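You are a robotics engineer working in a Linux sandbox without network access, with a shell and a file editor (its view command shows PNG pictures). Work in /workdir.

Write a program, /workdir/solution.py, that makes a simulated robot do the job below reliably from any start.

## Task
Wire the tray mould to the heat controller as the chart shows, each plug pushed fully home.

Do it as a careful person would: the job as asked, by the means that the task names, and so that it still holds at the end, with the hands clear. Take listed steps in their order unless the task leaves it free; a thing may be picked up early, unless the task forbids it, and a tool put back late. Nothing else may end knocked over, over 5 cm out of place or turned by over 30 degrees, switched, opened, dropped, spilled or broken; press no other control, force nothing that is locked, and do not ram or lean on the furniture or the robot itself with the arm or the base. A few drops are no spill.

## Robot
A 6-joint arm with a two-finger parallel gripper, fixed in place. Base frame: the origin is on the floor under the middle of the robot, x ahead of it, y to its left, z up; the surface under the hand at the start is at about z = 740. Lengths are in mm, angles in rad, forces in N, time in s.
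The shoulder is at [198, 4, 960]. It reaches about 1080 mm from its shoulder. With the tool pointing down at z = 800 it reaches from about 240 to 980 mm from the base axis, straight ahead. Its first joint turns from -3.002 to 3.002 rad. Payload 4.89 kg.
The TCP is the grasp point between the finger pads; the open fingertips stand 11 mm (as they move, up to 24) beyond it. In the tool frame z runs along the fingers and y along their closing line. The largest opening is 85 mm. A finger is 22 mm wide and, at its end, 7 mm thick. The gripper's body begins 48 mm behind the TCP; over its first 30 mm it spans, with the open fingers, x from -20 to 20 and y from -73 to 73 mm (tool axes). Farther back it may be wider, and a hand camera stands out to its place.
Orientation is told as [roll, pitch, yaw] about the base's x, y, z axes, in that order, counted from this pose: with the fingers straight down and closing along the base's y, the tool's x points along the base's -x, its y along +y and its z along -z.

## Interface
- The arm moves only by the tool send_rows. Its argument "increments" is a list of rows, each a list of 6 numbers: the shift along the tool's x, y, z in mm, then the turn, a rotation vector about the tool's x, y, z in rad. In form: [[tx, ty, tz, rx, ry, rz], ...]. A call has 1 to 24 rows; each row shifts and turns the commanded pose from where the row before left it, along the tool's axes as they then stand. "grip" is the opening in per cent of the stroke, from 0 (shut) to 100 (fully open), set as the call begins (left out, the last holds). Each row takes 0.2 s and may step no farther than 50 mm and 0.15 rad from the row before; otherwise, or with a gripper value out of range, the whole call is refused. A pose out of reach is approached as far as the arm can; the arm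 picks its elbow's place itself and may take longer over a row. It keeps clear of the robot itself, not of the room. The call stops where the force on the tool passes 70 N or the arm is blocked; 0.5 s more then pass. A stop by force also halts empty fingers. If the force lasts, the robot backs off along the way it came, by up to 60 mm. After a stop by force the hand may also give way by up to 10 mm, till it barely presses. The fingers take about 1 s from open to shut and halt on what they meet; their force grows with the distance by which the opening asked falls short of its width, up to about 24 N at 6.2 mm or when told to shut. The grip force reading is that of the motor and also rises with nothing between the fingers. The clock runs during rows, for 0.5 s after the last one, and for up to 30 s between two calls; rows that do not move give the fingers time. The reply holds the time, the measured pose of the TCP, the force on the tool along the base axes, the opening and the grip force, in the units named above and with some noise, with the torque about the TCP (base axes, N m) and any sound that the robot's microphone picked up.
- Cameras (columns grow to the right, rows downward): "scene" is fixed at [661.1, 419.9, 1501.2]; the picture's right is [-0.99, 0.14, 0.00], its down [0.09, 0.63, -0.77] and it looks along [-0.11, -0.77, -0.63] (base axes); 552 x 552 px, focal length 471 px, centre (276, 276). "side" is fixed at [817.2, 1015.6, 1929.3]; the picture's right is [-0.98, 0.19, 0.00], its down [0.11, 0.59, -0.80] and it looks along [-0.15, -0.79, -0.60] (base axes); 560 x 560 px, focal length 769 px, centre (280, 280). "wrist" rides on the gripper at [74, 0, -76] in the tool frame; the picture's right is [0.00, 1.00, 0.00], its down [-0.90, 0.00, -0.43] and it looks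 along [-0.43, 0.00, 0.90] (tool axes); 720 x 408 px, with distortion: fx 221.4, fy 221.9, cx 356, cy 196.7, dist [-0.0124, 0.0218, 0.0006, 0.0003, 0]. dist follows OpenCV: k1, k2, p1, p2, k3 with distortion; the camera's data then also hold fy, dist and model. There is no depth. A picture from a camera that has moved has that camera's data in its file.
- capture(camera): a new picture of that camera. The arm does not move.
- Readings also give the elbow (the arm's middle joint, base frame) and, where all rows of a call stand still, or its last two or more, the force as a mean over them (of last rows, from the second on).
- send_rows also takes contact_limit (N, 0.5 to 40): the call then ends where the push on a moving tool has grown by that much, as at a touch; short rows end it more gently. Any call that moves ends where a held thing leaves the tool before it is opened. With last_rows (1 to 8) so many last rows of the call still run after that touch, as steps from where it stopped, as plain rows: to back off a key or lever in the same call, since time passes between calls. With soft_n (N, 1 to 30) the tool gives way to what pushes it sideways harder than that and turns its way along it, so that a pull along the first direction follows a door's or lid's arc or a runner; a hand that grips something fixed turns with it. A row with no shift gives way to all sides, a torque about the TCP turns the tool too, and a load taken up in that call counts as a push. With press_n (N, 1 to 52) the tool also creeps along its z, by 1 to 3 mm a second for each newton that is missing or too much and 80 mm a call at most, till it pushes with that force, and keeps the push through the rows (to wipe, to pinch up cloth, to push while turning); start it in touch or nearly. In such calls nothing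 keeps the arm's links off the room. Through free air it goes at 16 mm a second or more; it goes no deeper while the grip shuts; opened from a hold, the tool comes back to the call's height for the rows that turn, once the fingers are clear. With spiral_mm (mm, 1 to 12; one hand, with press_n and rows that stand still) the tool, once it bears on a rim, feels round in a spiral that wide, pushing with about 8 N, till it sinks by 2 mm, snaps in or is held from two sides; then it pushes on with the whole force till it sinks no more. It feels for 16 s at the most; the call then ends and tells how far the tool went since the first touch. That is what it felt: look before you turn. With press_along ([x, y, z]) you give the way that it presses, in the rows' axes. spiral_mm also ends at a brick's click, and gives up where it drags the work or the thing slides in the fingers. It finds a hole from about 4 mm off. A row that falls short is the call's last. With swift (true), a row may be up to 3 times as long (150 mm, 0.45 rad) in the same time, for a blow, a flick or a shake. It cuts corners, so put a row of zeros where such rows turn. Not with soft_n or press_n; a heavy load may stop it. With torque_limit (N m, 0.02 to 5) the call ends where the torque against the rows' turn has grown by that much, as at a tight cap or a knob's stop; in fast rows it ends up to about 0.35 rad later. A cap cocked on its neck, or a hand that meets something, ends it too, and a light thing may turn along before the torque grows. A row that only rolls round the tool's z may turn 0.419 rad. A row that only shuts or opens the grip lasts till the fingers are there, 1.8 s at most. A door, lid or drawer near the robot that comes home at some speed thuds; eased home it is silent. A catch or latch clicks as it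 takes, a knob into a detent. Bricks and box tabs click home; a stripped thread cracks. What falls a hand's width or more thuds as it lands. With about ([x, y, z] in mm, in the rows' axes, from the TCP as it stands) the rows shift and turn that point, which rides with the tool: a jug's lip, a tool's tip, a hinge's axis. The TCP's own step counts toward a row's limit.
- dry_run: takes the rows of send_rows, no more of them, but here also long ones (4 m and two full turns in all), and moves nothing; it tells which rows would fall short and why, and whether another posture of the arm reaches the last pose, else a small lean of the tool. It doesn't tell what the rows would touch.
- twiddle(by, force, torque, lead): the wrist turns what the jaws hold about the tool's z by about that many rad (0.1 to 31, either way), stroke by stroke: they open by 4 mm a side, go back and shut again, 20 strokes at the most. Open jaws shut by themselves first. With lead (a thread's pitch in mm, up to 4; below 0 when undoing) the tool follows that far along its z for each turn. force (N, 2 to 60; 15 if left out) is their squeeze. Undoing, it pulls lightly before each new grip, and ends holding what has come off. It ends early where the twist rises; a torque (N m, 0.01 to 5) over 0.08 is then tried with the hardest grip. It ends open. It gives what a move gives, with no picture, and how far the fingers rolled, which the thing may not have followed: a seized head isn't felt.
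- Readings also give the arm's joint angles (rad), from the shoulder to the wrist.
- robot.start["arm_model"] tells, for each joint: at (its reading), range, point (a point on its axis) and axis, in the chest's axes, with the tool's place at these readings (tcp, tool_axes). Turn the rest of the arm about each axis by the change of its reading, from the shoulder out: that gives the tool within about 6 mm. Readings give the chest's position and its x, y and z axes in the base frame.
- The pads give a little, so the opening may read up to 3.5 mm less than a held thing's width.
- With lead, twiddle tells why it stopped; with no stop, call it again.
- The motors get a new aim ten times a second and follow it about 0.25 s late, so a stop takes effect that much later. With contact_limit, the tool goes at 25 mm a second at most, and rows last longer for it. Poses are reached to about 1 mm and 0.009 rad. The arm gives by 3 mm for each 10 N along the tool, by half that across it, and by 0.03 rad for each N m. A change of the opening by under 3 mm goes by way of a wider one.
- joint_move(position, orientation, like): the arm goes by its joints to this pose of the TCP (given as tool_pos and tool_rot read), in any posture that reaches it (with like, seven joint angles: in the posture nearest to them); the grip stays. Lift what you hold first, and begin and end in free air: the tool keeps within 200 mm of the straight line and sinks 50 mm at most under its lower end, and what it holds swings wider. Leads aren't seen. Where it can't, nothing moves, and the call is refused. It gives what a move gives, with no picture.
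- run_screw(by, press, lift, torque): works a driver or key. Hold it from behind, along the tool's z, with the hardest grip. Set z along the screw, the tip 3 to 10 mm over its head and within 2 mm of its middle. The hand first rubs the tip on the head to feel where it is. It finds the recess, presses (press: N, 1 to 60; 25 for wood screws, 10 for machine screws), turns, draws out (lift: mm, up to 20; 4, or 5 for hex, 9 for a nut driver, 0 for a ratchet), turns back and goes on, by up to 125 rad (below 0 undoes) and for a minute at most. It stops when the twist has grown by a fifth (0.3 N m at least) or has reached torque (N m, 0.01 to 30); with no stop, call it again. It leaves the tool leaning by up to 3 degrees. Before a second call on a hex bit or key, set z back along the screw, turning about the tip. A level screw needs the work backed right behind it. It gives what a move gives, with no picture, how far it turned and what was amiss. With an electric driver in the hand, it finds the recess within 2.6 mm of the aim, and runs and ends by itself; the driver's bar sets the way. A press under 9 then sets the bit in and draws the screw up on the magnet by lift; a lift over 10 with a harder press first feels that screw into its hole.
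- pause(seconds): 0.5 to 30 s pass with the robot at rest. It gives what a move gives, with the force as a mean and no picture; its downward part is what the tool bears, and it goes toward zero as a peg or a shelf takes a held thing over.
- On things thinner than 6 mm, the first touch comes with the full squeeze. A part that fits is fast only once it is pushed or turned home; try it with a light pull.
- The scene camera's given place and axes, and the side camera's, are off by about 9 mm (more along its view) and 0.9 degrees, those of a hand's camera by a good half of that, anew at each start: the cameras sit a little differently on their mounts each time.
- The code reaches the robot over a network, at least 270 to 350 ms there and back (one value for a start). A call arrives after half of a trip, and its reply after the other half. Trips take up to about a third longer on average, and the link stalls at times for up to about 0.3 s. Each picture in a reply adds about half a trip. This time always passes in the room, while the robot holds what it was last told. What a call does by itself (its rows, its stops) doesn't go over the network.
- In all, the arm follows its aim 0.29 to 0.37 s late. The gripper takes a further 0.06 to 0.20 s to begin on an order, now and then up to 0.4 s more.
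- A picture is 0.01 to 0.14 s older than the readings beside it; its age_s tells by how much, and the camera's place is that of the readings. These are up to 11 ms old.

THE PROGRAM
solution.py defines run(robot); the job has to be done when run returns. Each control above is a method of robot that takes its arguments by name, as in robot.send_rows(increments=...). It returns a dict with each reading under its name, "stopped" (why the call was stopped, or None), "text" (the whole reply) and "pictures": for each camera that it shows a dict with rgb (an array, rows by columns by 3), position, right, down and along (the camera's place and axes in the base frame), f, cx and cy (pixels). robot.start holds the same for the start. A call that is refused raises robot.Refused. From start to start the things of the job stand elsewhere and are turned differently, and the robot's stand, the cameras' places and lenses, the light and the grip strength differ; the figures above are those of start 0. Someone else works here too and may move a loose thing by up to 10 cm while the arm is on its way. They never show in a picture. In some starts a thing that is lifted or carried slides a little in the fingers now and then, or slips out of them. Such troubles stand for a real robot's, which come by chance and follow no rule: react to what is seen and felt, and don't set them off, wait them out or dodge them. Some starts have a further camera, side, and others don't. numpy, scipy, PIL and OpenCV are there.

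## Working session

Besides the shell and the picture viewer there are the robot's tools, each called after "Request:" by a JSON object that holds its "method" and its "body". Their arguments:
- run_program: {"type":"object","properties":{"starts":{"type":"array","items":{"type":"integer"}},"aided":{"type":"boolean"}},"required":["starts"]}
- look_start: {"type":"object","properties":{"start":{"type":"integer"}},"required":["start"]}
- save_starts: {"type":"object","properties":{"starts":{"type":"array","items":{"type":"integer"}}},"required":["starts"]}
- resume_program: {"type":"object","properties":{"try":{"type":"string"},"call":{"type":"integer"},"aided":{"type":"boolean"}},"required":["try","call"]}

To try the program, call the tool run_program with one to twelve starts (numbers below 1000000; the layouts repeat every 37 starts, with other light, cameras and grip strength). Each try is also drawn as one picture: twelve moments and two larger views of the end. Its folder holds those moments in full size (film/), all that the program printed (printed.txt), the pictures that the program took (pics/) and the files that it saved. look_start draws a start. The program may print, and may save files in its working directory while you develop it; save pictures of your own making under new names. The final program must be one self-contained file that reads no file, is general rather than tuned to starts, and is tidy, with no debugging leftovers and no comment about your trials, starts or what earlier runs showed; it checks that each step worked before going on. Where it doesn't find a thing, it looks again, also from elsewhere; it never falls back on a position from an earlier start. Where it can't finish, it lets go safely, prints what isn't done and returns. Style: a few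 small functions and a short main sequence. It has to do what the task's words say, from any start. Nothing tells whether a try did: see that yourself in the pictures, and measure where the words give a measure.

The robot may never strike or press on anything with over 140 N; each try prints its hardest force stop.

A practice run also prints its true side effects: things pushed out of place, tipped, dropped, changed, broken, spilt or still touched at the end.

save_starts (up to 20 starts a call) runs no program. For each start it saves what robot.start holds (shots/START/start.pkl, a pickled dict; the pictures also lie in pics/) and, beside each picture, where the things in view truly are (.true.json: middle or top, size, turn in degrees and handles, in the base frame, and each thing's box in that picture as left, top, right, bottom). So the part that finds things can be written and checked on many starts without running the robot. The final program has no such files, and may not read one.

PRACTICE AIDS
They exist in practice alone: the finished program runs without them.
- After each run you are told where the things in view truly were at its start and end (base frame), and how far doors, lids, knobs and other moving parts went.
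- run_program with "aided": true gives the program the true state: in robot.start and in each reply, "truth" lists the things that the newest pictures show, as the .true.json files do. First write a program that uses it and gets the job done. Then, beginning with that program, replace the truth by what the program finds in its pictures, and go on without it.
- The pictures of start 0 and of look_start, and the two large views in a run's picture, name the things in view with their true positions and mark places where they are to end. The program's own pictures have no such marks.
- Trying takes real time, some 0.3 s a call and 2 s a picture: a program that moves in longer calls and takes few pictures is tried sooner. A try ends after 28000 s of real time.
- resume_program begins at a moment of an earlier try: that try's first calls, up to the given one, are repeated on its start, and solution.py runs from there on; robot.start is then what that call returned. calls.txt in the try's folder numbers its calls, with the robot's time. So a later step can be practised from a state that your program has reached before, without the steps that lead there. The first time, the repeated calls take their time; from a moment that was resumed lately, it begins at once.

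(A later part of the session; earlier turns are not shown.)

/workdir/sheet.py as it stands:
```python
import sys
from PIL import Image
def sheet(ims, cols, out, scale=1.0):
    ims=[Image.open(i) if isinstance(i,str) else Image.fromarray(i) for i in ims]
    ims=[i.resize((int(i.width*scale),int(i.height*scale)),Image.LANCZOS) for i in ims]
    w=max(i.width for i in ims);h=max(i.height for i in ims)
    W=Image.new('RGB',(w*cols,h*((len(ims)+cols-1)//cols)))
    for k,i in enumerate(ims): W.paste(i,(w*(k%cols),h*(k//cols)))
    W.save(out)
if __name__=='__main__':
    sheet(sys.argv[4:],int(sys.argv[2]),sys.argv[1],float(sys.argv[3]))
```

```bash
cd /workdir && ls && wc -l src/*.py dev.py lib.py && cat src/a_core.py src/b_arm.py
```

```text
base.py
build.sh
cal.pkl
dev.py
ed.py
exp1.py
ins.py
lib.py
pics
runs
sheet.py
shots
solution.py
src
start0
summ.py
t1.py
t10.py
t11.py
t12.py
t13.py
t14.py
t15.py
t2.py
t3.py
t4.py
t5.py
t6.py
t7.py
t8.py
t9.py
v
  156 src/a_core.py
   90 src/b_arm.py
  106 src/c_panels.py
   59 src/d_chart.py
  108 src/e_plugs.py
   93 src/f_bench.py
  126 src/g_leads.py
   95 src/h_grips.py
  121 src/i_handle.py
  136 src/j_job.py
   45 dev.py
   43 lib.py
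 1178 total
"""Wires the tray mould to the heat controller as the chart on the bench shows."""
import itertools
from collections import Counter
from dataclasses import dataclass, replace

import cv2
import numpy as np
from scipy import ndimage
from scipy.optimize import least_squares
from scipy.spatial.transform import Rotation

RED, GREEN = 1, -1                     # heater and sensor; the sign of their tint
UP = np.array([0.0, 0.0, 1.0])
FINGERS_DOWN = np.diag([-1.0, 1.0, -1.0])
BENCH_Z = 740.0                        # a first guess; the cameras refine it

# A socket panel. Its frame: x into the panel, y to the left, z up, origin amid the sockets.
SOCKET_Y = 44.0 * (2.5 - np.arange(6))
SOCKET_HEIGHT, LABEL_Z, LABEL_SIZE = 42.0, 26.0, (40.5, 19.0)
MOULD_NAMES, MOULD_KINDS = "H1 S1 H2 S2 H3 S3".split(), (RED, GREEN) * 3
CONTROLLER_NAMES, CONTROLLER_KINDS = "HA HB HC SA SB SC".split(), (RED,) * 3 + (GREEN,) * 3
# Bearing, elevation, tilt and roll of the camera in degrees, and its distance from a panel.
PANEL_LOOKS = ((0, 35, 10, 0, 175), (0, 35, 35, 0, 185), (35, 35, 30, 15, 185), (30, 55, 55, -25, 185),
               (0, 55, 55, 0, 175), (-30, 55, 55, 25, 185), (-35, 35, 30, -15, 185), (0, 30, 20, 0, 250))
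# Place and lean of the hand over the bench.
SURVEY_LOOKS = (([-150, 0, 280], 0.05), ([-150, -220, 240], 0.05), ([-150, 220, 240], 0.05),
                ([-60, 0, 330], 0.0), ([-220, 0, 300], 0.3))

# A plug. Its frame: x along the pins, z up, origin amid the body.
PLUG_HALF = {RED: np.array([16.6, 9.0, 9.0]), GREEN: np.array([17.0, 12.5, 6.5])}
PLUG_ROUNDING, PIN_TIP, BOOT_END = 3.0, 30.0, -27.0
# How far a fit may shift and turn a plug, by what keeps it in place.
LYING, FREE = (5, 5, 0.1, 0.01, 0.01, 0.2), (5, 5, 3, 0.15, 0.08, 0.2)
HELD, SEATED = (3, 0.5, 2, 0.01, 0.08, 0.01), (5, 1, 0.1, 0.01, 0.01, 0.01)
LEAD_LENGTH, LEAD_RADIUS = 496.0, 2.2
PAIRINGS = np.array([p for p in itertools.permutations(range(6)) if all(p[p[i]] == i != p[i] for i in range(6))])

FINGER_PLAY = 7.0                      # by how much the fingers open wider than what they take
SEATING_FORCE = 26.0


class Failed(Exception):
    """A step did not work."""


# ---------------------------------------------------------------- geometry

def pose(position=(0, 0, 0), rotation=np.eye(3)):
    matrix = np.eye(4)
    matrix[:3, :3], matrix[:3, 3] = rotation, position
    return matrix


def turn(yaw=0.0, pitch=0.0, roll=0.0):
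    return Rotation.from_euler("xyz", [roll, pitch, yaw]).as_matrix()


def nudge(vector):
    """The pose made of a shift and a rotation vector."""
    return pose(vector[:3], cv2.Rodrigues(np.asarray(vector[3:6], float))[0])


def apply(matrix, points):
    return np.asarray(points, float) @ matrix[:3, :3].T + matrix[:3, 3]


def inverse(matrix):
    return np.linalg.inv(matrix)


def heading(matrix):
    return np.arctan2(matrix[1, 0], matrix[0, 0])


def wrap(angle):
    return (angle + np.pi) % (2 * np.pi) - np.pi


def hand(position, yaw=0.0, lean=0.0, roll=0.0):
    """A tool pose with the camera behind the fingers, which lean forward by lean."""
    return pose(position, turn(yaw, -lean, roll) @ FINGERS_DOWN)


def raised(matrix, height):
    return pose(height * UP) @ matrix


def distance(a, b):
    return np.linalg.norm(a[:3, 3] - b[:3, 3])


def grid(*axes):
    """Points (..., 3) from one value or range for each of x, y and z."""
    return np.squeeze(np.stack(np.meshgrid(*axes, indexing="ij"), -1)).astype(float)


# ---------------------------------------------------------------- pictures

class View:
    """A picture with the place of its camera."""

    def __init__(self, picture, correction=np.eye(4)):
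        self.rgb = np.array(picture["rgb"], np.float32)
        self.light = self.rgb.sum(-1)
        bright = self.rgb[self.light >= np.median(self.light)] + 1
        self.rgb /= np.median(bright / bright.mean(1, keepdims=True), 0)
        # Above zero for red, below zero for green, near zero for grey, brown and brass.
        self.chroma = self.rgb @ np.float32([1, -1.5, 0.5])
        self.tint = self.chroma / (self.light + 0.5 * np.median(bright))
        self.coloured = self.colour(RED) + self.colour(GREEN)
        self.layers = {kind: np.dstack([self.colour(kind), self.colour(-kind), self.light]) for kind in (RED, GREEN)}
        axes = np.array([picture["right"], picture["down"], picture["along"]], float).T
        self.given = pose(picture["position"], Rotation.from_matrix(axes).as_matrix())
        self.pose = self.given @ correction
        self.focal = np.array([picture["f"], picture.get("fy", picture["f"])], float)
        self.centre = np.array([picture["cx"], picture["cy"]], float) - 0.5
        self.distortion = np.asarray(picture.get("dist", np.zeros(5)), float)

    def project(self, points, camera=None):
        local = apply(inverse(self.pose if camera is None else camera), points)
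        x, y = np.moveaxis(np.clip(local[..., :2] / np.maximum(local[..., 2:], 1e-3), -4, 4), -1, 0)
        k1, k2, p1, p2, k3 = self.distortion
        r2 = x * x + y * y
        radial = 1 + r2 * (k1 + r2 * (k2 + r2 * k3))
        bent = (x * radial + 2 * p1 * x * y + p2 * (r2 + 2 * x * x),
                y * radial + 2 * p2 * x * y + p1 * (r2 + 2 * y * y))
        return np.stack(bent, -1) * self.focal + self.centre

    def sample(self, image, points):
        """What an image of this view shows at an array of points; zero outside it."""
        pixels = self.project(points).astype(np.float32)
        return cv2.remap(image, pixels.reshape(len(pixels), -1, 2), None,
                         cv2.INTER_LINEAR).reshape(pixels.shape[:-1] + image.shape[2:])

    def colour(self, kind):
        """From 0 to 1, how surely each pixel has the colour of that kind of lead."""
        return np.clip((kind * self.tint - 0.04) / 0.08, 0, 1)


def peak(scores):
    """The best score and its place from the middle of the array, finer than a cell."""
    at = np.array(np.unravel_index(np.argmax(scores), scores.shape))
    place = at - (np.array(scores.shape) - 1) / 2
    if (at == 0).any() or (at == np.array(scores.shape) - 1).any():
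        return 0.0, place
    for axis, step in enumerate(np.eye(2, dtype=int)):
        low, mid, high = scores[tuple(at - step)], scores[tuple(at)], scores[tuple(at + step)]
        place[axis] += 0.5 * (low - high) / min(low - 2 * mid + high, -1e-9)
    return float(scores[tuple(at)]), place


def match(image, template):
    return peak(cv2.matchTemplate(image.astype(np.float32), template.astype(np.float32),
                                  cv2.TM_CCOEFF_NORMED))


# ---------------------------------------------------------------- the arm

class Arm:
    """Moves the tool between poses given in the base frame."""

    def __init__(self, robot):
        self.robot, self.reading = robot, robot.start
        self.model = robot.start["arm_model"]
        self.chest = pose(robot.start["chest position"], np.array(robot.start["chest axes"]).T)
        self.aim, self.sounds = self.pose, ""
        self.correction = np.eye(4)    # from the hand camera's given place to its true one

    @property
    def pose(self):
        roll, pitch, yaw = self.reading["tool_rot"]
        return pose(self.reading["tool_pos"], turn(yaw, pitch, roll) @ FINGERS_DOWN)

    @property
    def force(self):
        return np.array(self.reading.get("mean force", self.reading["force"]))

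    def send(self, rows, opening=None, **options):
        if opening is not None:
            options["grip"] = float(np.clip(opening / 0.85, 0, 100))
        self.reading = self.robot.send_rows(increments=np.array(rows, float).tolist(), **options)
        self.sounds += str(self.reading.get("heard", ""))
        for row in rows:
            self.aim = self.aim @ nudge(row)
        if self.reading["stopped"] or "press_n" in options or "soft_n" in options:
            self.aim = self.pose
        return not self.reading["stopped"]

    def move(self, *targets, step=45.0, rest=0, **options):
        """Goes through the poses on straight lines; false if the move was stopped."""
        rows, here = [], self.aim
        for target in targets:
            shift = target[:3, 3] - here[:3, 3]
            twist = Rotation.from_matrix(here[:3, :3].T @ target[:3, :3]).as_rotvec()
            count = int(max(np.linalg.norm(shift) / step, np.linalg.norm(twist) / 0.13)) + 1
            for _ in range(count):
                rows.append(np.r_[here[:3, :3].T @ shift, twist] / count)
                here = here @ nudge(rows[-1])
        rows += [np.zeros(6)] * rest
        return all(self.send(rows[i:i + 24], **options) for i in range(0, len(rows), 24))

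    def settle(self, target):
        """Trims the aim until the fingertips are where the target puts them."""
        for _ in range(4):
            error = apply(target, [0, 0, 20]) - apply(self.pose, [0, 0, 20])
            if np.linalg.norm(error) < 0.6:
                break
            self.move(pose(0.75 * error) @ self.aim, rest=1)

    def look(self, camera="wrist"):
        picture = self.robot.capture(camera=camera)["pictures"][camera]
        return View(picture, self.correction if camera == "wrist" else np.eye(4))

    def look_from(self, *targets, **options):
        self.move(*targets, rest=2, **options)
        return self.look()

    def reaches(self, target):
        """Whether the arm gets there without winding up its wrist or stretching its elbow."""
        if Rotation.from_matrix(self.aim[:3, :3].T @ target[:3, :3]).magnitude() > 2.3:
            return False
        angles = self.joints_for(target)
        return angles is not None and angles[3] > 0.3

    def joints_for(self, target):
        """Joint angles for a tool pose in the present posture, or None if it is out of reach."""
        model, goal = self.model, inverse(self.chest) @ target
        low, high = np.array(model["range"]).T
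        angles = np.array(self.reading["joint angles"], float)
        for _ in range(60):
            chain, joints = np.eye(4), []
            for point, axis, change in zip(model["point"], model["axis"], angles - model["at"]):
                joints.append((apply(chain, point), chain[:3, :3] @ axis))
                chain = chain @ nudge(np.r_[point, np.multiply(axis, change)]) @ pose(np.negative(point))
            tool = chain @ pose(model["tcp"], np.array(model["tool_axes"]).T)
            error = np.r_[(goal[:3, 3] - tool[:3, 3]) / 400,
                          Rotation.from_matrix(goal[:3, :3] @ tool[:3, :3].T).as_rotvec()]
            if np.linalg.norm(error) < 2e-3:
                return angles
            jacobian = np.array([np.r_[np.cross(axis, tool[:3, 3] - point) / 400, axis]
                                 for point, axis in joints])
            change = np.linalg.solve(jacobian @ jacobian.T + 1e-3 * np.eye(len(angles)), jacobian @ error)
            angles = np.clip(angles + change * min(1, 0.35 / np.abs(change).max()), low, high)
        return None
```

```bash
cd /workdir && cat src/e_plugs.py src/g_leads.py
```

```text
# ---------------------------------------------------------------- plugs

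@dataclass(eq=False)
class Plug:
    kind: int
    frame: np.ndarray
    half: np.ndarray                   # half of its length, width and height as it lies
    score: float = 0.0
    socket: "Socket" = None            # the one it is in, if any


BOX_EDGES = np.array([c for c in itertools.product((-1.0, 0.0, 1.0), repeat=3) if c.count(0) == 1])


def outline(half, eye, count):
    """Points on the outline of a plug's body seen from the eye, and their outward normals."""
    inner = half - PLUG_ROUNDING
    middles, axes = BOX_EDGES * inner, BOX_EDGES == 0
    normals = np.cross(axes, middles - eye)
    normals *= (np.sign((normals * middles).sum(1)) / np.linalg.norm(normals, axis=1))[:, None]
    seen = (normals * middles >= 0).all(1)
    points = middles + PLUG_ROUNDING * normals + np.linspace(-0.9, 0.9, count)[:, None, None] * axes * inner
    points, normals = points[:, seen].reshape(-1, 3), np.tile(normals[seen], (count, 1))
    beside_boot = (normals[:, 0] > -0.2) | (np.abs(points[:, 1]) > 5)
    return points[beside_boot], normals[beside_boot]


def plug_edges(view, plug, reach):
    """Along the plug's outline: how its freedoms move each point outward, how far out the
    picture has the edge, and how well it shows it (per mm; zero where it shows none)."""
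    eye = apply(inverse(plug.frame), view.pose[:3, 3])
    pixel = apply(inverse(view.pose), plug.frame[:3, 3])[2] / view.focal[0]
    points, normals = outline(plug.half, eye, 9)
    offsets = np.arange(-reach - 3 * pixel, reach + 3 * pixel, pixel / 4)
    lines = apply(plug.frame, points[:, None] + offsets[:, None] * normals[:, None])
    rough, fine = (np.maximum(-ndimage.gaussian_filter1d(np.clip(plug.kind * view.sample(image, lines), 0, top),
                                                         2.5, order=1, mode="nearest"), 0)
                   for image, top in ((view.tint, 0.2), (view.chroma, 255)))
    nearest = np.argmax(rough * np.exp(-(offsets / offsets[0]) ** 2), 1)
    found = offsets[nearest]
    for _ in range(3):
        weights = fine ** 2 * np.exp(-((offsets - found[:, None]) / (1.5 * pixel)) ** 2) + 1e-9
        found = weights @ offsets / weights.sum(1)
    clear = (rough[np.arange(len(rough)), nearest] > 0.004) & (np.abs(found) < reach + pixel)
    clear &= (normals[:, 0] < 0.2) | (plug.socket is None)
    return np.c_[normals, np.cross(points, normals)], found, clear / pixel


def fit_plug(views, plug, spread, reaches=(5, 3, 2)):
    """Fits the plug's outline to the views, each of its six freedoms within about spread.

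    The score of the result is the share of the outline that was found."""
    change, spread = np.zeros(6), np.asarray(spread, float)
    for reach in reaches:
        moved = replace(plug, frame=plug.frame @ nudge(change))
        jacobian, found, sharp = map(np.concatenate, zip(*(plug_edges(view, moved, reach) for view in views)))
        step = np.zeros(6)
        for tolerance in (2 * reach, reach, reach / 2, reach / 2):
            trust = (sharp / (1 + ((found - jacobian @ step) / tolerance) ** 2)) ** 2
            step = np.linalg.solve(jacobian.T * trust @ jacobian + np.diag(spread ** -2),
                                   jacobian.T @ (trust * found) - change / spread ** 2)
        change += step
    share = np.mean((sharp > 0) & (np.abs(found - jacobian @ step) * sharp < 1.5))
    fit_plug.dbg = jacobian, found - jacobian @ step, sharp #DBG
    return replace(plug, frame=plug.frame @ nudge(change), score=share)


def plug_scores(view, kind, half, frame, shifts):
    """How much the view looks like a plug at this frame, for each shift of it."""
    points, normals = outline(half, apply(inverse(frame), view.pose[:3, 3]), 4)
    parts = [np.r_[points - 2 * normals, grid([-9, 0, 9], 0, half[2])], points + 2.5 * normals,
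             grid([-24.5, -22], 0, 2), grid([-31, -35], 0, 0), grid([24, 28], [-3, 3], 2).reshape(-1, 3),
             grid([-45, -22, 0, 22, 45], [-28, 28], -half[2]).reshape(-1, 3)]
    places = apply(frame, np.concatenate(parts)) + shifts[:, None]
    cuts = np.cumsum([len(part) for part in parts])[:-1]
    colour, foreign, light = np.moveaxis(view.sample(view.layers[kind], places), -1, 0)
    body, around, boot, lead, pins, _ = (part.mean(1) for part in np.split(colour, cuts, 1))
    hidden = [part.mean(1) for part in np.split(foreign, cuts, 1)]
    light = np.split(light, cuts, 1)
    dark = np.clip(1.5 - 2 * light[2].mean(1) / (np.percentile(light[5], 75, axis=1) + 1), 0, 1)
    return (1.3 * (body + 0.6 * hidden[0]) - 0.8 * around + 0.3 * np.maximum(dark * (1 - boot / 2), hidden[2] / 2)
            + 0.15 * (lead + hidden[3] / 2) - 0.15 * pins - 0.75 - 0.15 * (half[2] > half[1]))


def find_plugs(view, area, depth, width, kind):
    """The plugs that lie on the bench within these ranges of x and y of the frame area, clearest first."""
    colour, flat = view.colour(kind), PLUG_HALF[kind]
    places = apply(area, grid(np.arange(*depth, 2.0), np.arange(*width, 2.0), flat[2]))
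    blobs, count = ndimage.label(cv2.blur(view.sample(colour, places), (7, 7)) > 0.8)
    guesses = []
    for blob in range(1, count + 1):
        middles = places[blobs == blob]
        middles = middles[::len(middles) // 500 + 1]
        shifts = middles - middles.mean(0)
        for half, yaw in itertools.product({tuple(flat), tuple(flat[[0, 2, 1]])}, np.arange(0, 6.28, 0.2)):
            frame = pose(middles.mean(0) + UP * (half[2] - flat[2]), turn(yaw))
            scores = plug_scores(view, kind, np.array(half), frame, shifts)
            guesses += [Plug(kind, pose(shifts[i]) @ frame, np.array(half), scores[i])
                        for i in np.argsort(-scores)[:30] if scores[i] > 0.4]
    guesses.sort(key=lambda plug: -plug.score)
    cores = np.array([apply(plug.frame, grid([-0.7, 0, 0.7], [-0.5, 0.5], 0) * plug.half) for plug in guesses])
    plugs, free = [], np.ones(len(guesses), bool)
    while free.any():
        plugs.append(guesses[np.argmax(free)])
        free &= ~(np.abs(apply(inverse(plugs[-1].frame), cores)) < plugs[-1].half)[..., :2].all(3).any((1, 2))
    return plugs


# ---------------------------------------------------------------- which two plugs share a lead

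def lead_costs(view, kind):
    """An image that is zero along leads of this kind and low where something may hide them."""
    tint = kind * cv2.GaussianBlur(view.tint, (0, 0), 0.6)
    ridge = np.clip(tint / np.maximum(cv2.dilate(tint, np.ones((5, 5))), 0.05), 0, 1)
    hidden = cv2.dilate(np.maximum(view.colour(-kind), view.light < 0.35 * np.median(view.light)), np.ones((3, 3)))
    return (1 - ridge) ** 2 * (1 - 0.8 * hidden)


def follow(view, costs, plug, bench_z, steps=31):
    """Where the middle of the plug's lead may be: rows of x, y, heading and the cost of the way."""
    boot = apply(plug.frame, [BOOT_END, 0, 0])
    ways = np.array([[*apply(plug.frame, [BOOT_END, y, 0])[:2], heading(plug.frame) + np.pi, y * y / 8]
                     for y in np.arange(-4.5, 5, 1.5)])
    stride, bends = LEAD_LENGTH / 2 / steps, np.array([0, 1, -1, 2, -2, 3.5, -3.5, 6, -6, 9, -9]) * 0.055
    for step in range(steps):
        height = bench_z + LEAD_RADIUS + (boot[2] - bench_z - LEAD_RADIUS) * np.exp(-(step * stride / 110) ** 2)
        ways = (ways[:, None] + np.c_[np.zeros((len(bends), 2)), bends, 15 * bends ** 2]).reshape(-1, 4)
        for _ in range(2):
            ways[:, :2] += stride / 2 * np.c_[np.cos(ways[:, 2]), np.sin(ways[:, 2])]
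            ways[:, 3] += 2 * (1 - view.sample(1 - costs, np.c_[ways[:, :2], np.full(len(ways), height)]))
        ways = ways[np.argsort(ways[:, 3])]
        distinct = np.unique(np.round(ways[:, :3] / [2.5, 2.5, 0.15]) @ [1e8, 1e4, 1], return_index=True)[1]
        ways = ways[np.sort(distinct)[:500]]
    return ways


def joining_cost(ways, others, slack):
    """The least cost of two half leads that meet, give or take slack in their length."""
    gap = others[None, :, :2] - ways[:, None, :2]
    bend = wrap(others[None, :, 2] + np.pi - ways[:, None, 2])
    middle, apart = ways[:, None, 2] + bend / 2, np.linalg.norm(gap, axis=2)
    aside = gap[..., 1] * np.cos(middle) - gap[..., 0] * np.sin(middle)
    cost = (aside / (2 + apart / 8)) ** 2 + 15 * bend ** 2 / (1 + apart / 8) + 4 * np.log1p((apart / slack) ** 2)
    return (ways[:, None, 3] + others[None, :, 3] + cost + apart / 10).min()


def trace(view, plugs, bench_z):
    """For each two plugs of a kind, the cost of taking them for the ends of one lead."""
    costs = lead_costs(view, plugs[0].kind)
    ways = [follow(view, costs, plug, bench_z) for plug in plugs]
    table = np.zeros((len(plugs), len(plugs)))
    for i, j in itertools.combinations(range(len(plugs)), 2):
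        slack = 30 if plugs[i].socket or plugs[j].socket else 10
        table[i, j] = table[j, i] = joining_cost(ways[i], ways[j], slack) - ways[i][0, 3] - ways[j][0, 3]
    trace.dbg = ways #DBG
    return np.minimum(table, 30)


class Leads:
    """The six plugs of one kind, followed from look to look, and the cost of each way to pair them."""

    def __init__(self):
        self.view, self.plugs, self.costs = None, [], np.zeros(len(PAIRINGS))
        self.handled = None            # the index of the plug that the hand has moved since the last look

    def update(self, view, plugs, bench_z):
        costs = self.carried_over(plugs) if self.plugs else 0.0
        trust = 0.25 if any(plug.socket for plug in plugs) else 0.5
        traced = trace(view, plugs, bench_z)[range(6), PAIRINGS].sum(1) / 2
        note('pairing', plugs[0].kind, 'kept', np.argmin(costs), np.ptp(np.sort(costs + 0 * traced)[:2]), 'traced', np.argmin(traced), np.ptp(np.sort(traced)[:2]), 'min score', min(p.score for p in plugs)) #DBG
        self.view, self.plugs, self.costs, self.handled = view, plugs, costs + trust * traced, None

    def carried_over(self, plugs):
        """The costs for the plugs as they lie now. Plugs mostly stay put unless their lead was handled."""
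        marks = [np.array([apply(plug.frame, grid([-20, 20], 0, 0)).ravel() for plug in some])
                 for some in (self.plugs, plugs)]
        moved = np.linalg.norm(marks[0][:, None] - marks[1], axis=2) / np.sqrt(2)
        still, shifted = ((1 + (moved / scale) ** 2) ** -2 / scale ** 2 for scale in (5, 50))
        orders = np.array(list(itertools.permutations(range(6))))
        costs = dict.fromkeys(map(tuple, PAIRINGS), np.inf)
        for pairing, cost in zip(PAIRINGS, self.costs - self.costs.min()):
            stirred = np.where(pairing == self.handled, 0.8, 0.1) * [1e-4 if p.socket else 1 for p in self.plugs]
            surprise = -np.log(still + stirred[:, None] * (shifted - still))[range(6), orders].sum(1)
            for order, total in zip(orders, cost + surprise):
                renamed = tuple(order[pairing[np.argsort(order)]])
                costs[renamed] = min(costs[renamed], total)
        return np.array(list(costs.values()))

    def other_end(self, plug):
        """The plug at the other end of this one's lead, and how much more any other would cost."""
        ends = PAIRINGS[:, self.plugs.index(plug)]
        best = ends[np.argmin(self.costs)]
        return self.plugs[best], self.costs[ends != best].min() - self.costs.min()


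def plugs_in_view(view, bench, kind):
    """The plugs of a kind in their sockets, then the loose ones; six at the most."""
    half = PLUG_HALF[kind]
    top = grid([-12, -6, 0, 6], [-5, 0, 5], half[2])
    seated = [Plug(kind, socket.frame, half, 1.0, socket) for socket in bench.sockets if socket.kind == kind
              and socket.filled and view.sample(view.colour(kind), apply(socket.frame, top)).mean() > 0.5]
    loose = [replace(fit_plug([view], plug, LYING, (4, 3)), score=plug.score)
             for plug in find_plugs(view, bench.frame, (-440, 70), (-640, 640), kind)
             if not bench.hides(view, plug.frame) and not any(covers(view, other, plug) for other in seated)]
    return (seated + loose)[:6]


def covers(view, plug, other):
    """Whether the other plug is seen through this one, and so is only its image."""
    sight = np.linspace(view.pose[:3, 3], other.frame[:3, 3], 200)
    return (np.abs(apply(inverse(plug.frame), sight)) < plug.half + 2).all(1).any()


def survey(arm, bench, leads):
    """Finds all twelve plugs, from further places where one isn't seen well."""
    best = {kind: (0.0, None, None) for kind in leads}
    for position, lean in SURVEY_LOOKS:
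        view = arm.look_from(bench.frame @ hand(position, 0, lean), opening=85)
        keep('over') #DBG
        for kind in leads:
            plugs = plugs_in_view(view, bench, kind)
            clarity = min(plug.score for plug in plugs) if len(plugs) == 6 else 0.0
            best[kind] = max(best[kind], (clarity, view, plugs), key=lambda seen: seen[0])
        if min(seen[0] for seen in best.values()) > 0.58:
            break
    for kind, (_, view, plugs) in best.items():
        if not plugs:
            raise Failed("not all plugs are to be seen")
        leads[kind].update(view, plugs, bench.frame[2, 3])
    for socket in bench.sockets:
        socket.filled = any(plug.socket is socket for plug in leads[socket.kind].plugs)
    audit(bench, leads) #DBG
```

```bash
cd /workdir && cat src/h_grips.py src/i_handle.py src/j_job.py
```

```text
# ---------------------------------------------------------------- choosing a grip

@dataclass
class Grip:
    tool: np.ndarray                   # the tool's pose in the plug's frame
    width: float


def fingertip(opening):
    """How far the fingertips stand beyond the TCP."""
    return 24 - (opening / 2 - 4.7) ** 2 / 114


def side_grip(plug, lean=0.25, along=-1.0, lift=0.0):
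    """By its two sides, with the pins free."""
    tips = [along, 0, 1.5 + lift + 11 * np.sin(lean) - plug.half[2]]
    return Grip(hand(tips, 0, lean) @ pose([0, 0, -fingertip(2 * plug.half[1])]), 2 * plug.half[1])


def boot_grip(plug):
    """By the boot, so that the fingers can push against the back of the body."""
    return Grip(side_grip(plug, 0.2, -plug.half[0] - 13).tool, 8.0)


def end_grips(plug):
    """By the ends of its body, above the boot and the pins: this needs no room beside the plug."""
    clear = 5.3 if plug.half[2] <= plug.half[1] else 8.0
    return [Grip(hand([0, 0, 0], side * np.pi / 2, lean) @ pose([aside, 0, -clear - fingertip(2 * plug.half[0])]),
                 2 * plug.half[0])
            for lean, aside in ((0.5, 1), (-0.5, -1), (0.3, 4), (-0.3, -4)) for side in (1, -1)]


def clutter(view, plug, along=0.0):
    """The share of the bench on both sides of a plug that leads or other plugs cover."""
    sides = np.outer([-1, 1], plug.half[1] + np.arange(4, 14, 2)).ravel()
    return view.sample(view.coloured, apply(plug.frame, grid(along + np.arange(-13, 14, 2), sides, 0))).mean()


def side_grips(view, plug):
    """The grips that clear the leads beside the plug come first; the others keep above them."""
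    if plug.half[2] > plug.half[1]:
        return []
    covered = {along: max(clutter(view, plug, along) - 0.03, 0) for along in (-1.0, -7.0, 2.0)}
    return [side_grip(plug, lean, along, 3.7 if covered[along] else 0.0)
            for lean in (0.25, 0.42) for along in sorted(covered, key=lambda along: covered[along] > 0)]


def obstacles(bench, plugs):
    points = [bench.faces]
    for plug in plugs:
        body = grid(np.linspace(-1, 1, 5), np.linspace(-1, 1, 3), [0, 1]).reshape(-1, 3) * (plug.half - 0.5)
        ends = grid([BOOT_END, -22, 23, PIN_TIP], [-4, 4], 2).reshape(-1, 3)
        points.append(apply(plug.frame, np.r_[body, ends]))
    return np.concatenate(points)


def room(frame, grip, points):
    """How far the hand keeps from the points when it takes a plug at this frame."""
    half = (grip.width + FINGER_PLAY) / 2
    x, y, z = apply(inverse(frame @ grip.tool), points).T
    # Fingertips, fingers, knuckles, links, body and camera: from x, to x, half width, from height.
    parts = np.array([[-11, 11, half + 7.5, 0], [-11, 11, half + 12, 12], [-20, 20, half + 32, 38],
                      [-20, 20, 60, 55], [-20, 20, 68, 68], [-60, 105, 48, 78]]).T[..., None]
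    return np.max([parts[0] - x, x - parts[1], np.abs(y) - parts[2], parts[3] + z - fingertip(grip.width)], 0).min()


def first_grip(arm, grips, frames, points):
    """The first of the grips that has room, and is within reach, at all of these frames."""
    return next((grip for grip in grips if all(room(frame, grip, points) > 0 for frame in frames)
                 and all(arm.reaches(frame @ grip.tool) for frame in frames)), None)


def under_lead(bench, frame, socket):
    """Whether a plug at this frame would lie under the leads from this socket and those inward of it."""
    x, y = bench.local(frame)[:2, 3]
    return x > -200 and abs(y) < abs(bench.local(socket.frame)[1, 3]) + 55 + x / 4


def free_places(view, bench, plug, anchor, points):
    """Frames near the plug where it could be laid and then taken by its sides, best first."""
    places, here = [], bench.local(plug.frame)
    flat = replace(plug, half=PLUG_HALF[plug.kind])
    rolls = (1.0, -1.0) if plug.half[2] > plug.half[1] else (0.0,)
    yaw = np.clip(heading(here), -1.9, 1.9)
    tether = max(distance(plug.frame, anchor.frame) + (0 if anchor.socket else 90), LEAD_LENGTH - 40)
    for x, y in here[:2, 3] + grid(np.arange(-120, 91, 15), np.arange(-90, 91, 15)).reshape(-1, 2):
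        frame = bench.frame @ pose([x, y, flat.half[2]], turn(yaw))
        if -290 < x < -80 and distance(frame, anchor.frame) < tether and distance(frame, plug.frame) > 25:
            space = min(room(frame, side_grip(flat), points), 20)
            cost = (distance(frame, plug.frame) - 4 * space - 15 * min(space, 5) + 1.2 * max(220 - abs(y), 0)
                    + 300 * clutter(view, replace(flat, frame=frame)))
            places += [(cost, frame @ pose([0, 0, 7 * abs(roll)], turn(0, 0, roll))) for roll in rolls]
    return [frame for _, frame in sorted(places, key=lambda place: place[0])]


# ---------------------------------------------------------------- handling a plug

def clear_height(bench, tool, height=125.0):
    """The tool's pose, raised if need be until the hand is clear of all plugs and leads."""
    return raised(tool, max(height - bench.local(tool)[2, 3], 0))


def look_closely(arm, bench, plug, overview):
    """A close view of a loose plug, which also renews its place and tells if it stands on edge."""
    x, y = bench.local(plug.frame)[:2, 3]
    looks = [bench.frame @ hand([min(x + 45, 0), y, 125], 0, lean) for lean in (0.2, 0.45)]
    view = arm.look_from(next(filter(arm.reaches, looks), looks[-1]))
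    keep('close', replace(plug)) #DBG
    found = find_plugs(view, bench.frame, (x - 14, x + 14), (y - 14, y + 14), plug.kind)
    if not found:
        raise Failed("a plug is no longer where it was")
    flat, on_edge = (fit_plug([view, overview], Plug(plug.kind, raised(found[0].frame, half[2] - found[0].half[2]), half),
                              LYING) for half in (PLUG_HALF[plug.kind], PLUG_HALF[plug.kind][[0, 2, 1]]))
    best = on_edge if on_edge.score > flat.score + 0.1 else flat
    plug.frame, plug.half = best.frame, best.half
    note('close', vec(bench.local(plug.frame)), plug.half[2], found[0].score, flat.score, on_edge.score) #DBG
    return view


def take(arm, bench, view, plug, grip):
    """Shuts the fingers on a plug. Returns the plug's frame in the tool's."""
    above = plug.frame @ grip.tool @ pose([0, 0, -28])
    nearer = arm.look_from(clear_height(bench, above), above, opening=grip.width + FINGER_PLAY)
    seen = fit_plug([view, nearer], plug, SEATED if plug.socket else FREE)
    keep('above', replace(seen)) #DBG
    note('above', vec(inverse(plug.frame) @ seen.frame), seen.score, fit_plug([nearer], seen, HELD).score, 'grip', vec(grip.tool @ pose([0, 0, 23.5], FINGERS_DOWN))) #DBG
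    if fit_plug([nearer], seen, HELD).score < 0.35:
        raise Failed("a plug is no longer where it was")
    frame = pose(seen.frame[:3, 3], turn(heading(seen.frame), -np.arcsin(seen.frame[2, 0])))
    if frame[2, 3] < plug.frame[2, 3] + 1.5:
        frame = pose([*frame[:2, 3], plug.frame[2, 3]], turn(heading(frame)))
    target = frame @ grip.tool
    arm.move(target @ pose([0, 0, -20]) @ inverse(arm.pose) @ arm.aim, rest=1)
    arm.settle(target @ pose([0, 0, -20]))
    arm.move(arm.aim @ pose([0, 0, 20]), step=5, rest=1, contact_limit=8)
    note('down', vec(inverse(target) @ arm.pose), arm.reading['force']) #DBG
    if distance(arm.pose, target) > 3:
        raise Failed("something is in the fingers' way")
    arm.move(opening=0, rest=2)
    note('shut', arm.reading['gripper_width'], arm.reading['force']) #DBG
    check_hold(arm, grip)
    held = inverse(grip.tool)
    held[[0, 2], 3] = (inverse(arm.pose) @ frame)[[0, 2], 3]
    arm.look(); keep('shut', replace(plug, frame=arm.pose @ held, socket=None)) #DBG
    return held


def check_hold(arm, grip):
    if abs(arm.reading["gripper_width"] - grip.width) > 2.2:
        raise Failed("the plug is not square between the fingers")


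def release(arm, bench):
    arm.move(opening=min(arm.reading["gripper_width"], 34) + FINGER_PLAY, rest=2)
    back = arm.aim @ pose([0, 0, -30])
    arm.move(back, clear_height(bench, back), step=20)


def lay_down(arm, target, lift):
    """Carries what is held over to the tool pose target, lift above it, and lowers it till it touches."""
    over = raised(target, lift)
    if arm.move(raised(arm.aim, max(over[2, 3] - arm.aim[2, 3], 0)), over, raised(target, 14), step=15, rest=1):
        arm.move(raised(arm.aim, target[2, 3] + 0.5 - arm.pose[2, 3]), step=4, rest=1, contact_limit=6)


def push_home(arm, socket, held):
    """Pushes the held plug till it snaps in, bears hard or the fingers slide. True if it is home."""
    ahead, snapped = socket.frame[:3, 0], False
    for _ in range(14):
        force = -ahead @ arm.force
        sunk = (inverse(socket.frame) @ arm.pose @ held)[0, 3]
        note('  push', sunk, force) #DBG
        if snapped or force > SEATING_FORCE + (8 if sunk < -0.5 else 0) or sunk > 5:
            break
        snapped = "snap" in arm.sounds
        arm.move(pose(ahead * np.clip((SEATING_FORCE - force) / 3, 2, 6)) @ arm.aim, step=2, rest=2)
    home = sunk > -3 and (snapped or force > SEATING_FORCE)
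    for _ in range(3):
        force = -ahead @ arm.force
        if force > 6:
            arm.move(pose(-ahead * (force - 2) / 3.2) @ arm.aim, step=3, rest=2)
    note('  eased', vec(inverse(socket.frame) @ arm.pose @ held), socket.frame[:3, :3].T @ arm.force) #DBG
    return home


def insert(arm, socket, plug, grip, held):
    """Brings the held plug before the socket, checks how it sits in the fingers and pushes it home."""
    ahead = socket.frame[:3, 0]
    for attempt in range(2):
        view = arm.look_from(socket.frame @ pose([-48, 0, 0]) @ inverse(held), step=20)
        check_hold(arm, grip)
        seen = fit_plug([view], replace(plug, frame=arm.pose @ held), HELD, (8, 5, 3, 2))
        slid = inverse(arm.pose @ held) @ seen.frame
        keep('held', replace(plug, frame=arm.pose @ held, socket=None)) #DBG
        note('held', vec(slid), seen.score, 'true', true_offset(arm.pose @ held)) #DBG
        if distance(slid, pose()) > 4 or attempt:
            held = held @ slid
        before = socket.frame @ pose([plug.half[0] - PIN_TIP - 4, 0, 0]) @ inverse(held)
        arm.move(before @ inverse(arm.pose) @ arm.aim, step=12, rest=1)
        arm.settle(before)
        arm.sounds = ""
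        arm.move(pose(10 * ahead) @ arm.aim, step=2, rest=2)
        check_hold(arm, grip)
        note('enter', vec(inverse(socket.frame) @ arm.pose @ held), socket.frame[:3, :3].T @ arm.force) #DBG
        entered = -ahead @ arm.force < 10
        if not entered:
            arm.move(pose(-5 * ahead) @ arm.aim)
            arm.send([np.zeros(6)] * 3, press_n=15, spiral_mm=6, press_along=(ahead @ arm.aim[:3, :3]).tolist())
            arm.move(rest=2)
            note('spiral', vec(inverse(socket.frame) @ arm.pose @ held)) #DBG
        home = push_home(arm, socket, held)
        if home or entered:
            return home
    raise Failed(f"the plug would not go into {socket.name}")


# ---------------------------------------------------------------- the job

def others(leads, plug):
    return [other for some in leads.values() for other in some.plugs if other is not plug]


def move_clear(arm, bench, leads, plug, socket, view):
    """Lays a plug where it can be taken by its sides later. False if there is no way to."""
    points = obstacles(bench, others(leads, plug))
    grips = [grip for grip in side_grips(view, plug) + end_grips(plug) if first_grip(arm, [grip], [plug.frame], points)]
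    places = free_places(view, bench, plug, leads[plug.kind].other_end(plug)[0], points)
    for place in [place for place in places if not under_lead(bench, place, socket)][:30]:
        grip = first_grip(arm, grips, [place], points)
        if grip:
            note('MOVE from', bench.local(plug.frame)[:2, 3], 'to', bench.local(place)[:2, 3]) #DBG
            leads[plug.kind].handled = leads[plug.kind].plugs.index(plug)
            held = take(arm, bench, view, plug, grip)
            lay_down(arm, place @ inverse(held), 24)
            check_hold(arm, grip)
            plug.frame = place
            return True
    return False


def plug_in(arm, bench, leads, plug, socket, view, grip):
    leads[plug.kind].handled = leads[plug.kind].plugs.index(plug)
    held = take(arm, bench, view, plug, grip)
    taken = arm.pose
    try:
        arm.move(raised(arm.aim, 70), socket.frame @ pose([-65, 0, 35]) @ inverse(held), step=25)
        check_hold(arm, grip)
        home = insert(arm, socket, plug, grip, held)
    except Failed:
        if arm.reading["gripper_width"] > 3:
            arm.move(pose(-40 * socket.frame[:3, 0]) @ arm.aim, step=10)
            lay_down(arm, taken, 70)
        raise
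    plug.frame, plug.socket, socket.filled = socket.frame, socket, True
    if not home:
        release(arm, bench)
        check_seat(arm, bench, socket)


def choose_plug(bench, leads, socket):
    """The far end of the partner's lead, or else the handiest end of an unused lead."""
    own, side = leads[socket.kind], np.sign(bench.local(socket.frame)[1, 3])
    if socket.partner.filled: #DBG
        note('MARGIN', own.other_end(next(plug for plug in own.plugs if plug.socket is socket.partner))[1]) #DBG
    wanted = socket.partner if socket.partner.filled else None

    def handiness(plug):
        x, y = bench.local(plug.frame)[:2, 3]
        space = room(plug.frame, side_grip(plug), obstacles(bench, others(leads, plug)))
        return (side * y > side * bench.local(own.other_end(plug)[0].frame)[1, 3],
                under_lead(bench, plug.frame, socket), space > 1, -x)

    plugs = [plug for plug in own.plugs if not plug.socket and own.other_end(plug)[0].socket is wanted]
    if not plugs:
        raise Failed(f"no plug for {socket.name} was found")
    return max(plugs, key=handiness)


def advance(arm, bench, leads, socket, tries):
    """One step toward filling the socket: moves a badly placed plug, or else plugs the socket."""
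    plug = choose_plug(bench, leads, socket)
    for other in sorted(others(leads, None), key=lambda other: bench.local(other.frame)[0, 3]) if tries < 5 else []:
        cramped = room(other.frame, side_grip(other), bench.faces) < 0
        if not other.socket and (cramped or (other is not plug and under_lead(bench, other.frame, socket))):
            if move_clear(arm, bench, leads, other, socket, look_closely(arm, bench, other, leads[other.kind].view)):
                return
    view = look_closely(arm, bench, plug, leads[plug.kind].view)
    grip = first_grip(arm, side_grips(view, plug), [plug.frame, socket.frame @ pose([-3, 0, 0])],
                      obstacles(bench, others(leads, plug)))
    if grip:
        plug_in(arm, bench, leads, plug, socket, view, grip)
    elif not move_clear(arm, bench, leads, plug, socket, view):
        neighbour = min((other for other in others(leads, plug) if not other.socket),
                        key=lambda other: distance(other.frame, plug.frame), default=plug)
        view = look_closely(arm, bench, neighbour, leads[neighbour.kind].view)
        if not move_clear(arm, bench, leads, neighbour, socket, view):
            raise Failed(f"there is no room to take the plug for {socket.name}")


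def check_seat(arm, bench, socket):
    """Looks down on the plug in the socket and pushes it in from behind if it stands proud."""
    for _ in range(3):
        view = arm.look_from(socket.frame @ hand([10, 0, 85], 0, 0.15), opening=85)
        plug = fit_plug([view], Plug(socket.kind, socket.frame, PLUG_HALF[socket.kind], socket=socket),
                        SEATED, (9, 5, 3, 2))
        keep('seat', replace(plug, socket=None)) #DBG
        note('seat', socket.name, vec(inverse(socket.frame) @ plug.frame)[:2], plug.score, 'true', true_offset(socket.frame)) #DBG
        if plug.score < 0.3:
            break
        if (inverse(socket.frame) @ plug.frame)[0, 3] > -1.0:
            return
        note('RESEAT') #DBG
        held = take(arm, bench, view, plug, boot_grip(plug))
        arm.sounds = ""
        home = push_home(arm, socket, held @ pose([-2, 0, 0]))
        release(arm, bench)
        if home:
            return
    raise Failed(f"the plug in {socket.name} is not home")


def wire(arm, bench):
    """Fills the sockets from the middle outward, so that no lead has to go round another."""
    leads, tries = {RED: Leads(), GREEN: Leads()}, Counter()
    socket, trouble = None, "the plugs would not stay where they were put"
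    while tries[socket] < 12:
        try:
            survey(arm, bench, leads)
            socket = next((socket for socket in bench.sockets if not socket.filled), None)
            if not socket:
                for filled in bench.controller[::-1] + bench.mould[::-1]:
                    check_seat(arm, bench, filled)
                return
            note('=====', socket.name) #DBG
            advance(arm, bench, leads, socket, tries[socket])
        except Failed as failure:
            note('FAILED', failure) #DBG
            trouble = str(failure)
        release(arm, bench)
        tries[socket] += 1
    raise Failed(trouble)


def run(robot):
    arm = Arm(robot)
    try:
        bench, labels = find_bench(arm)
        find_wiring(arm, bench, labels)
        wire(arm, bench)
        print("All six leads are wired as the chart shows.")
    except Failed as failure:
        print(f"Not done: {failure}.")
```

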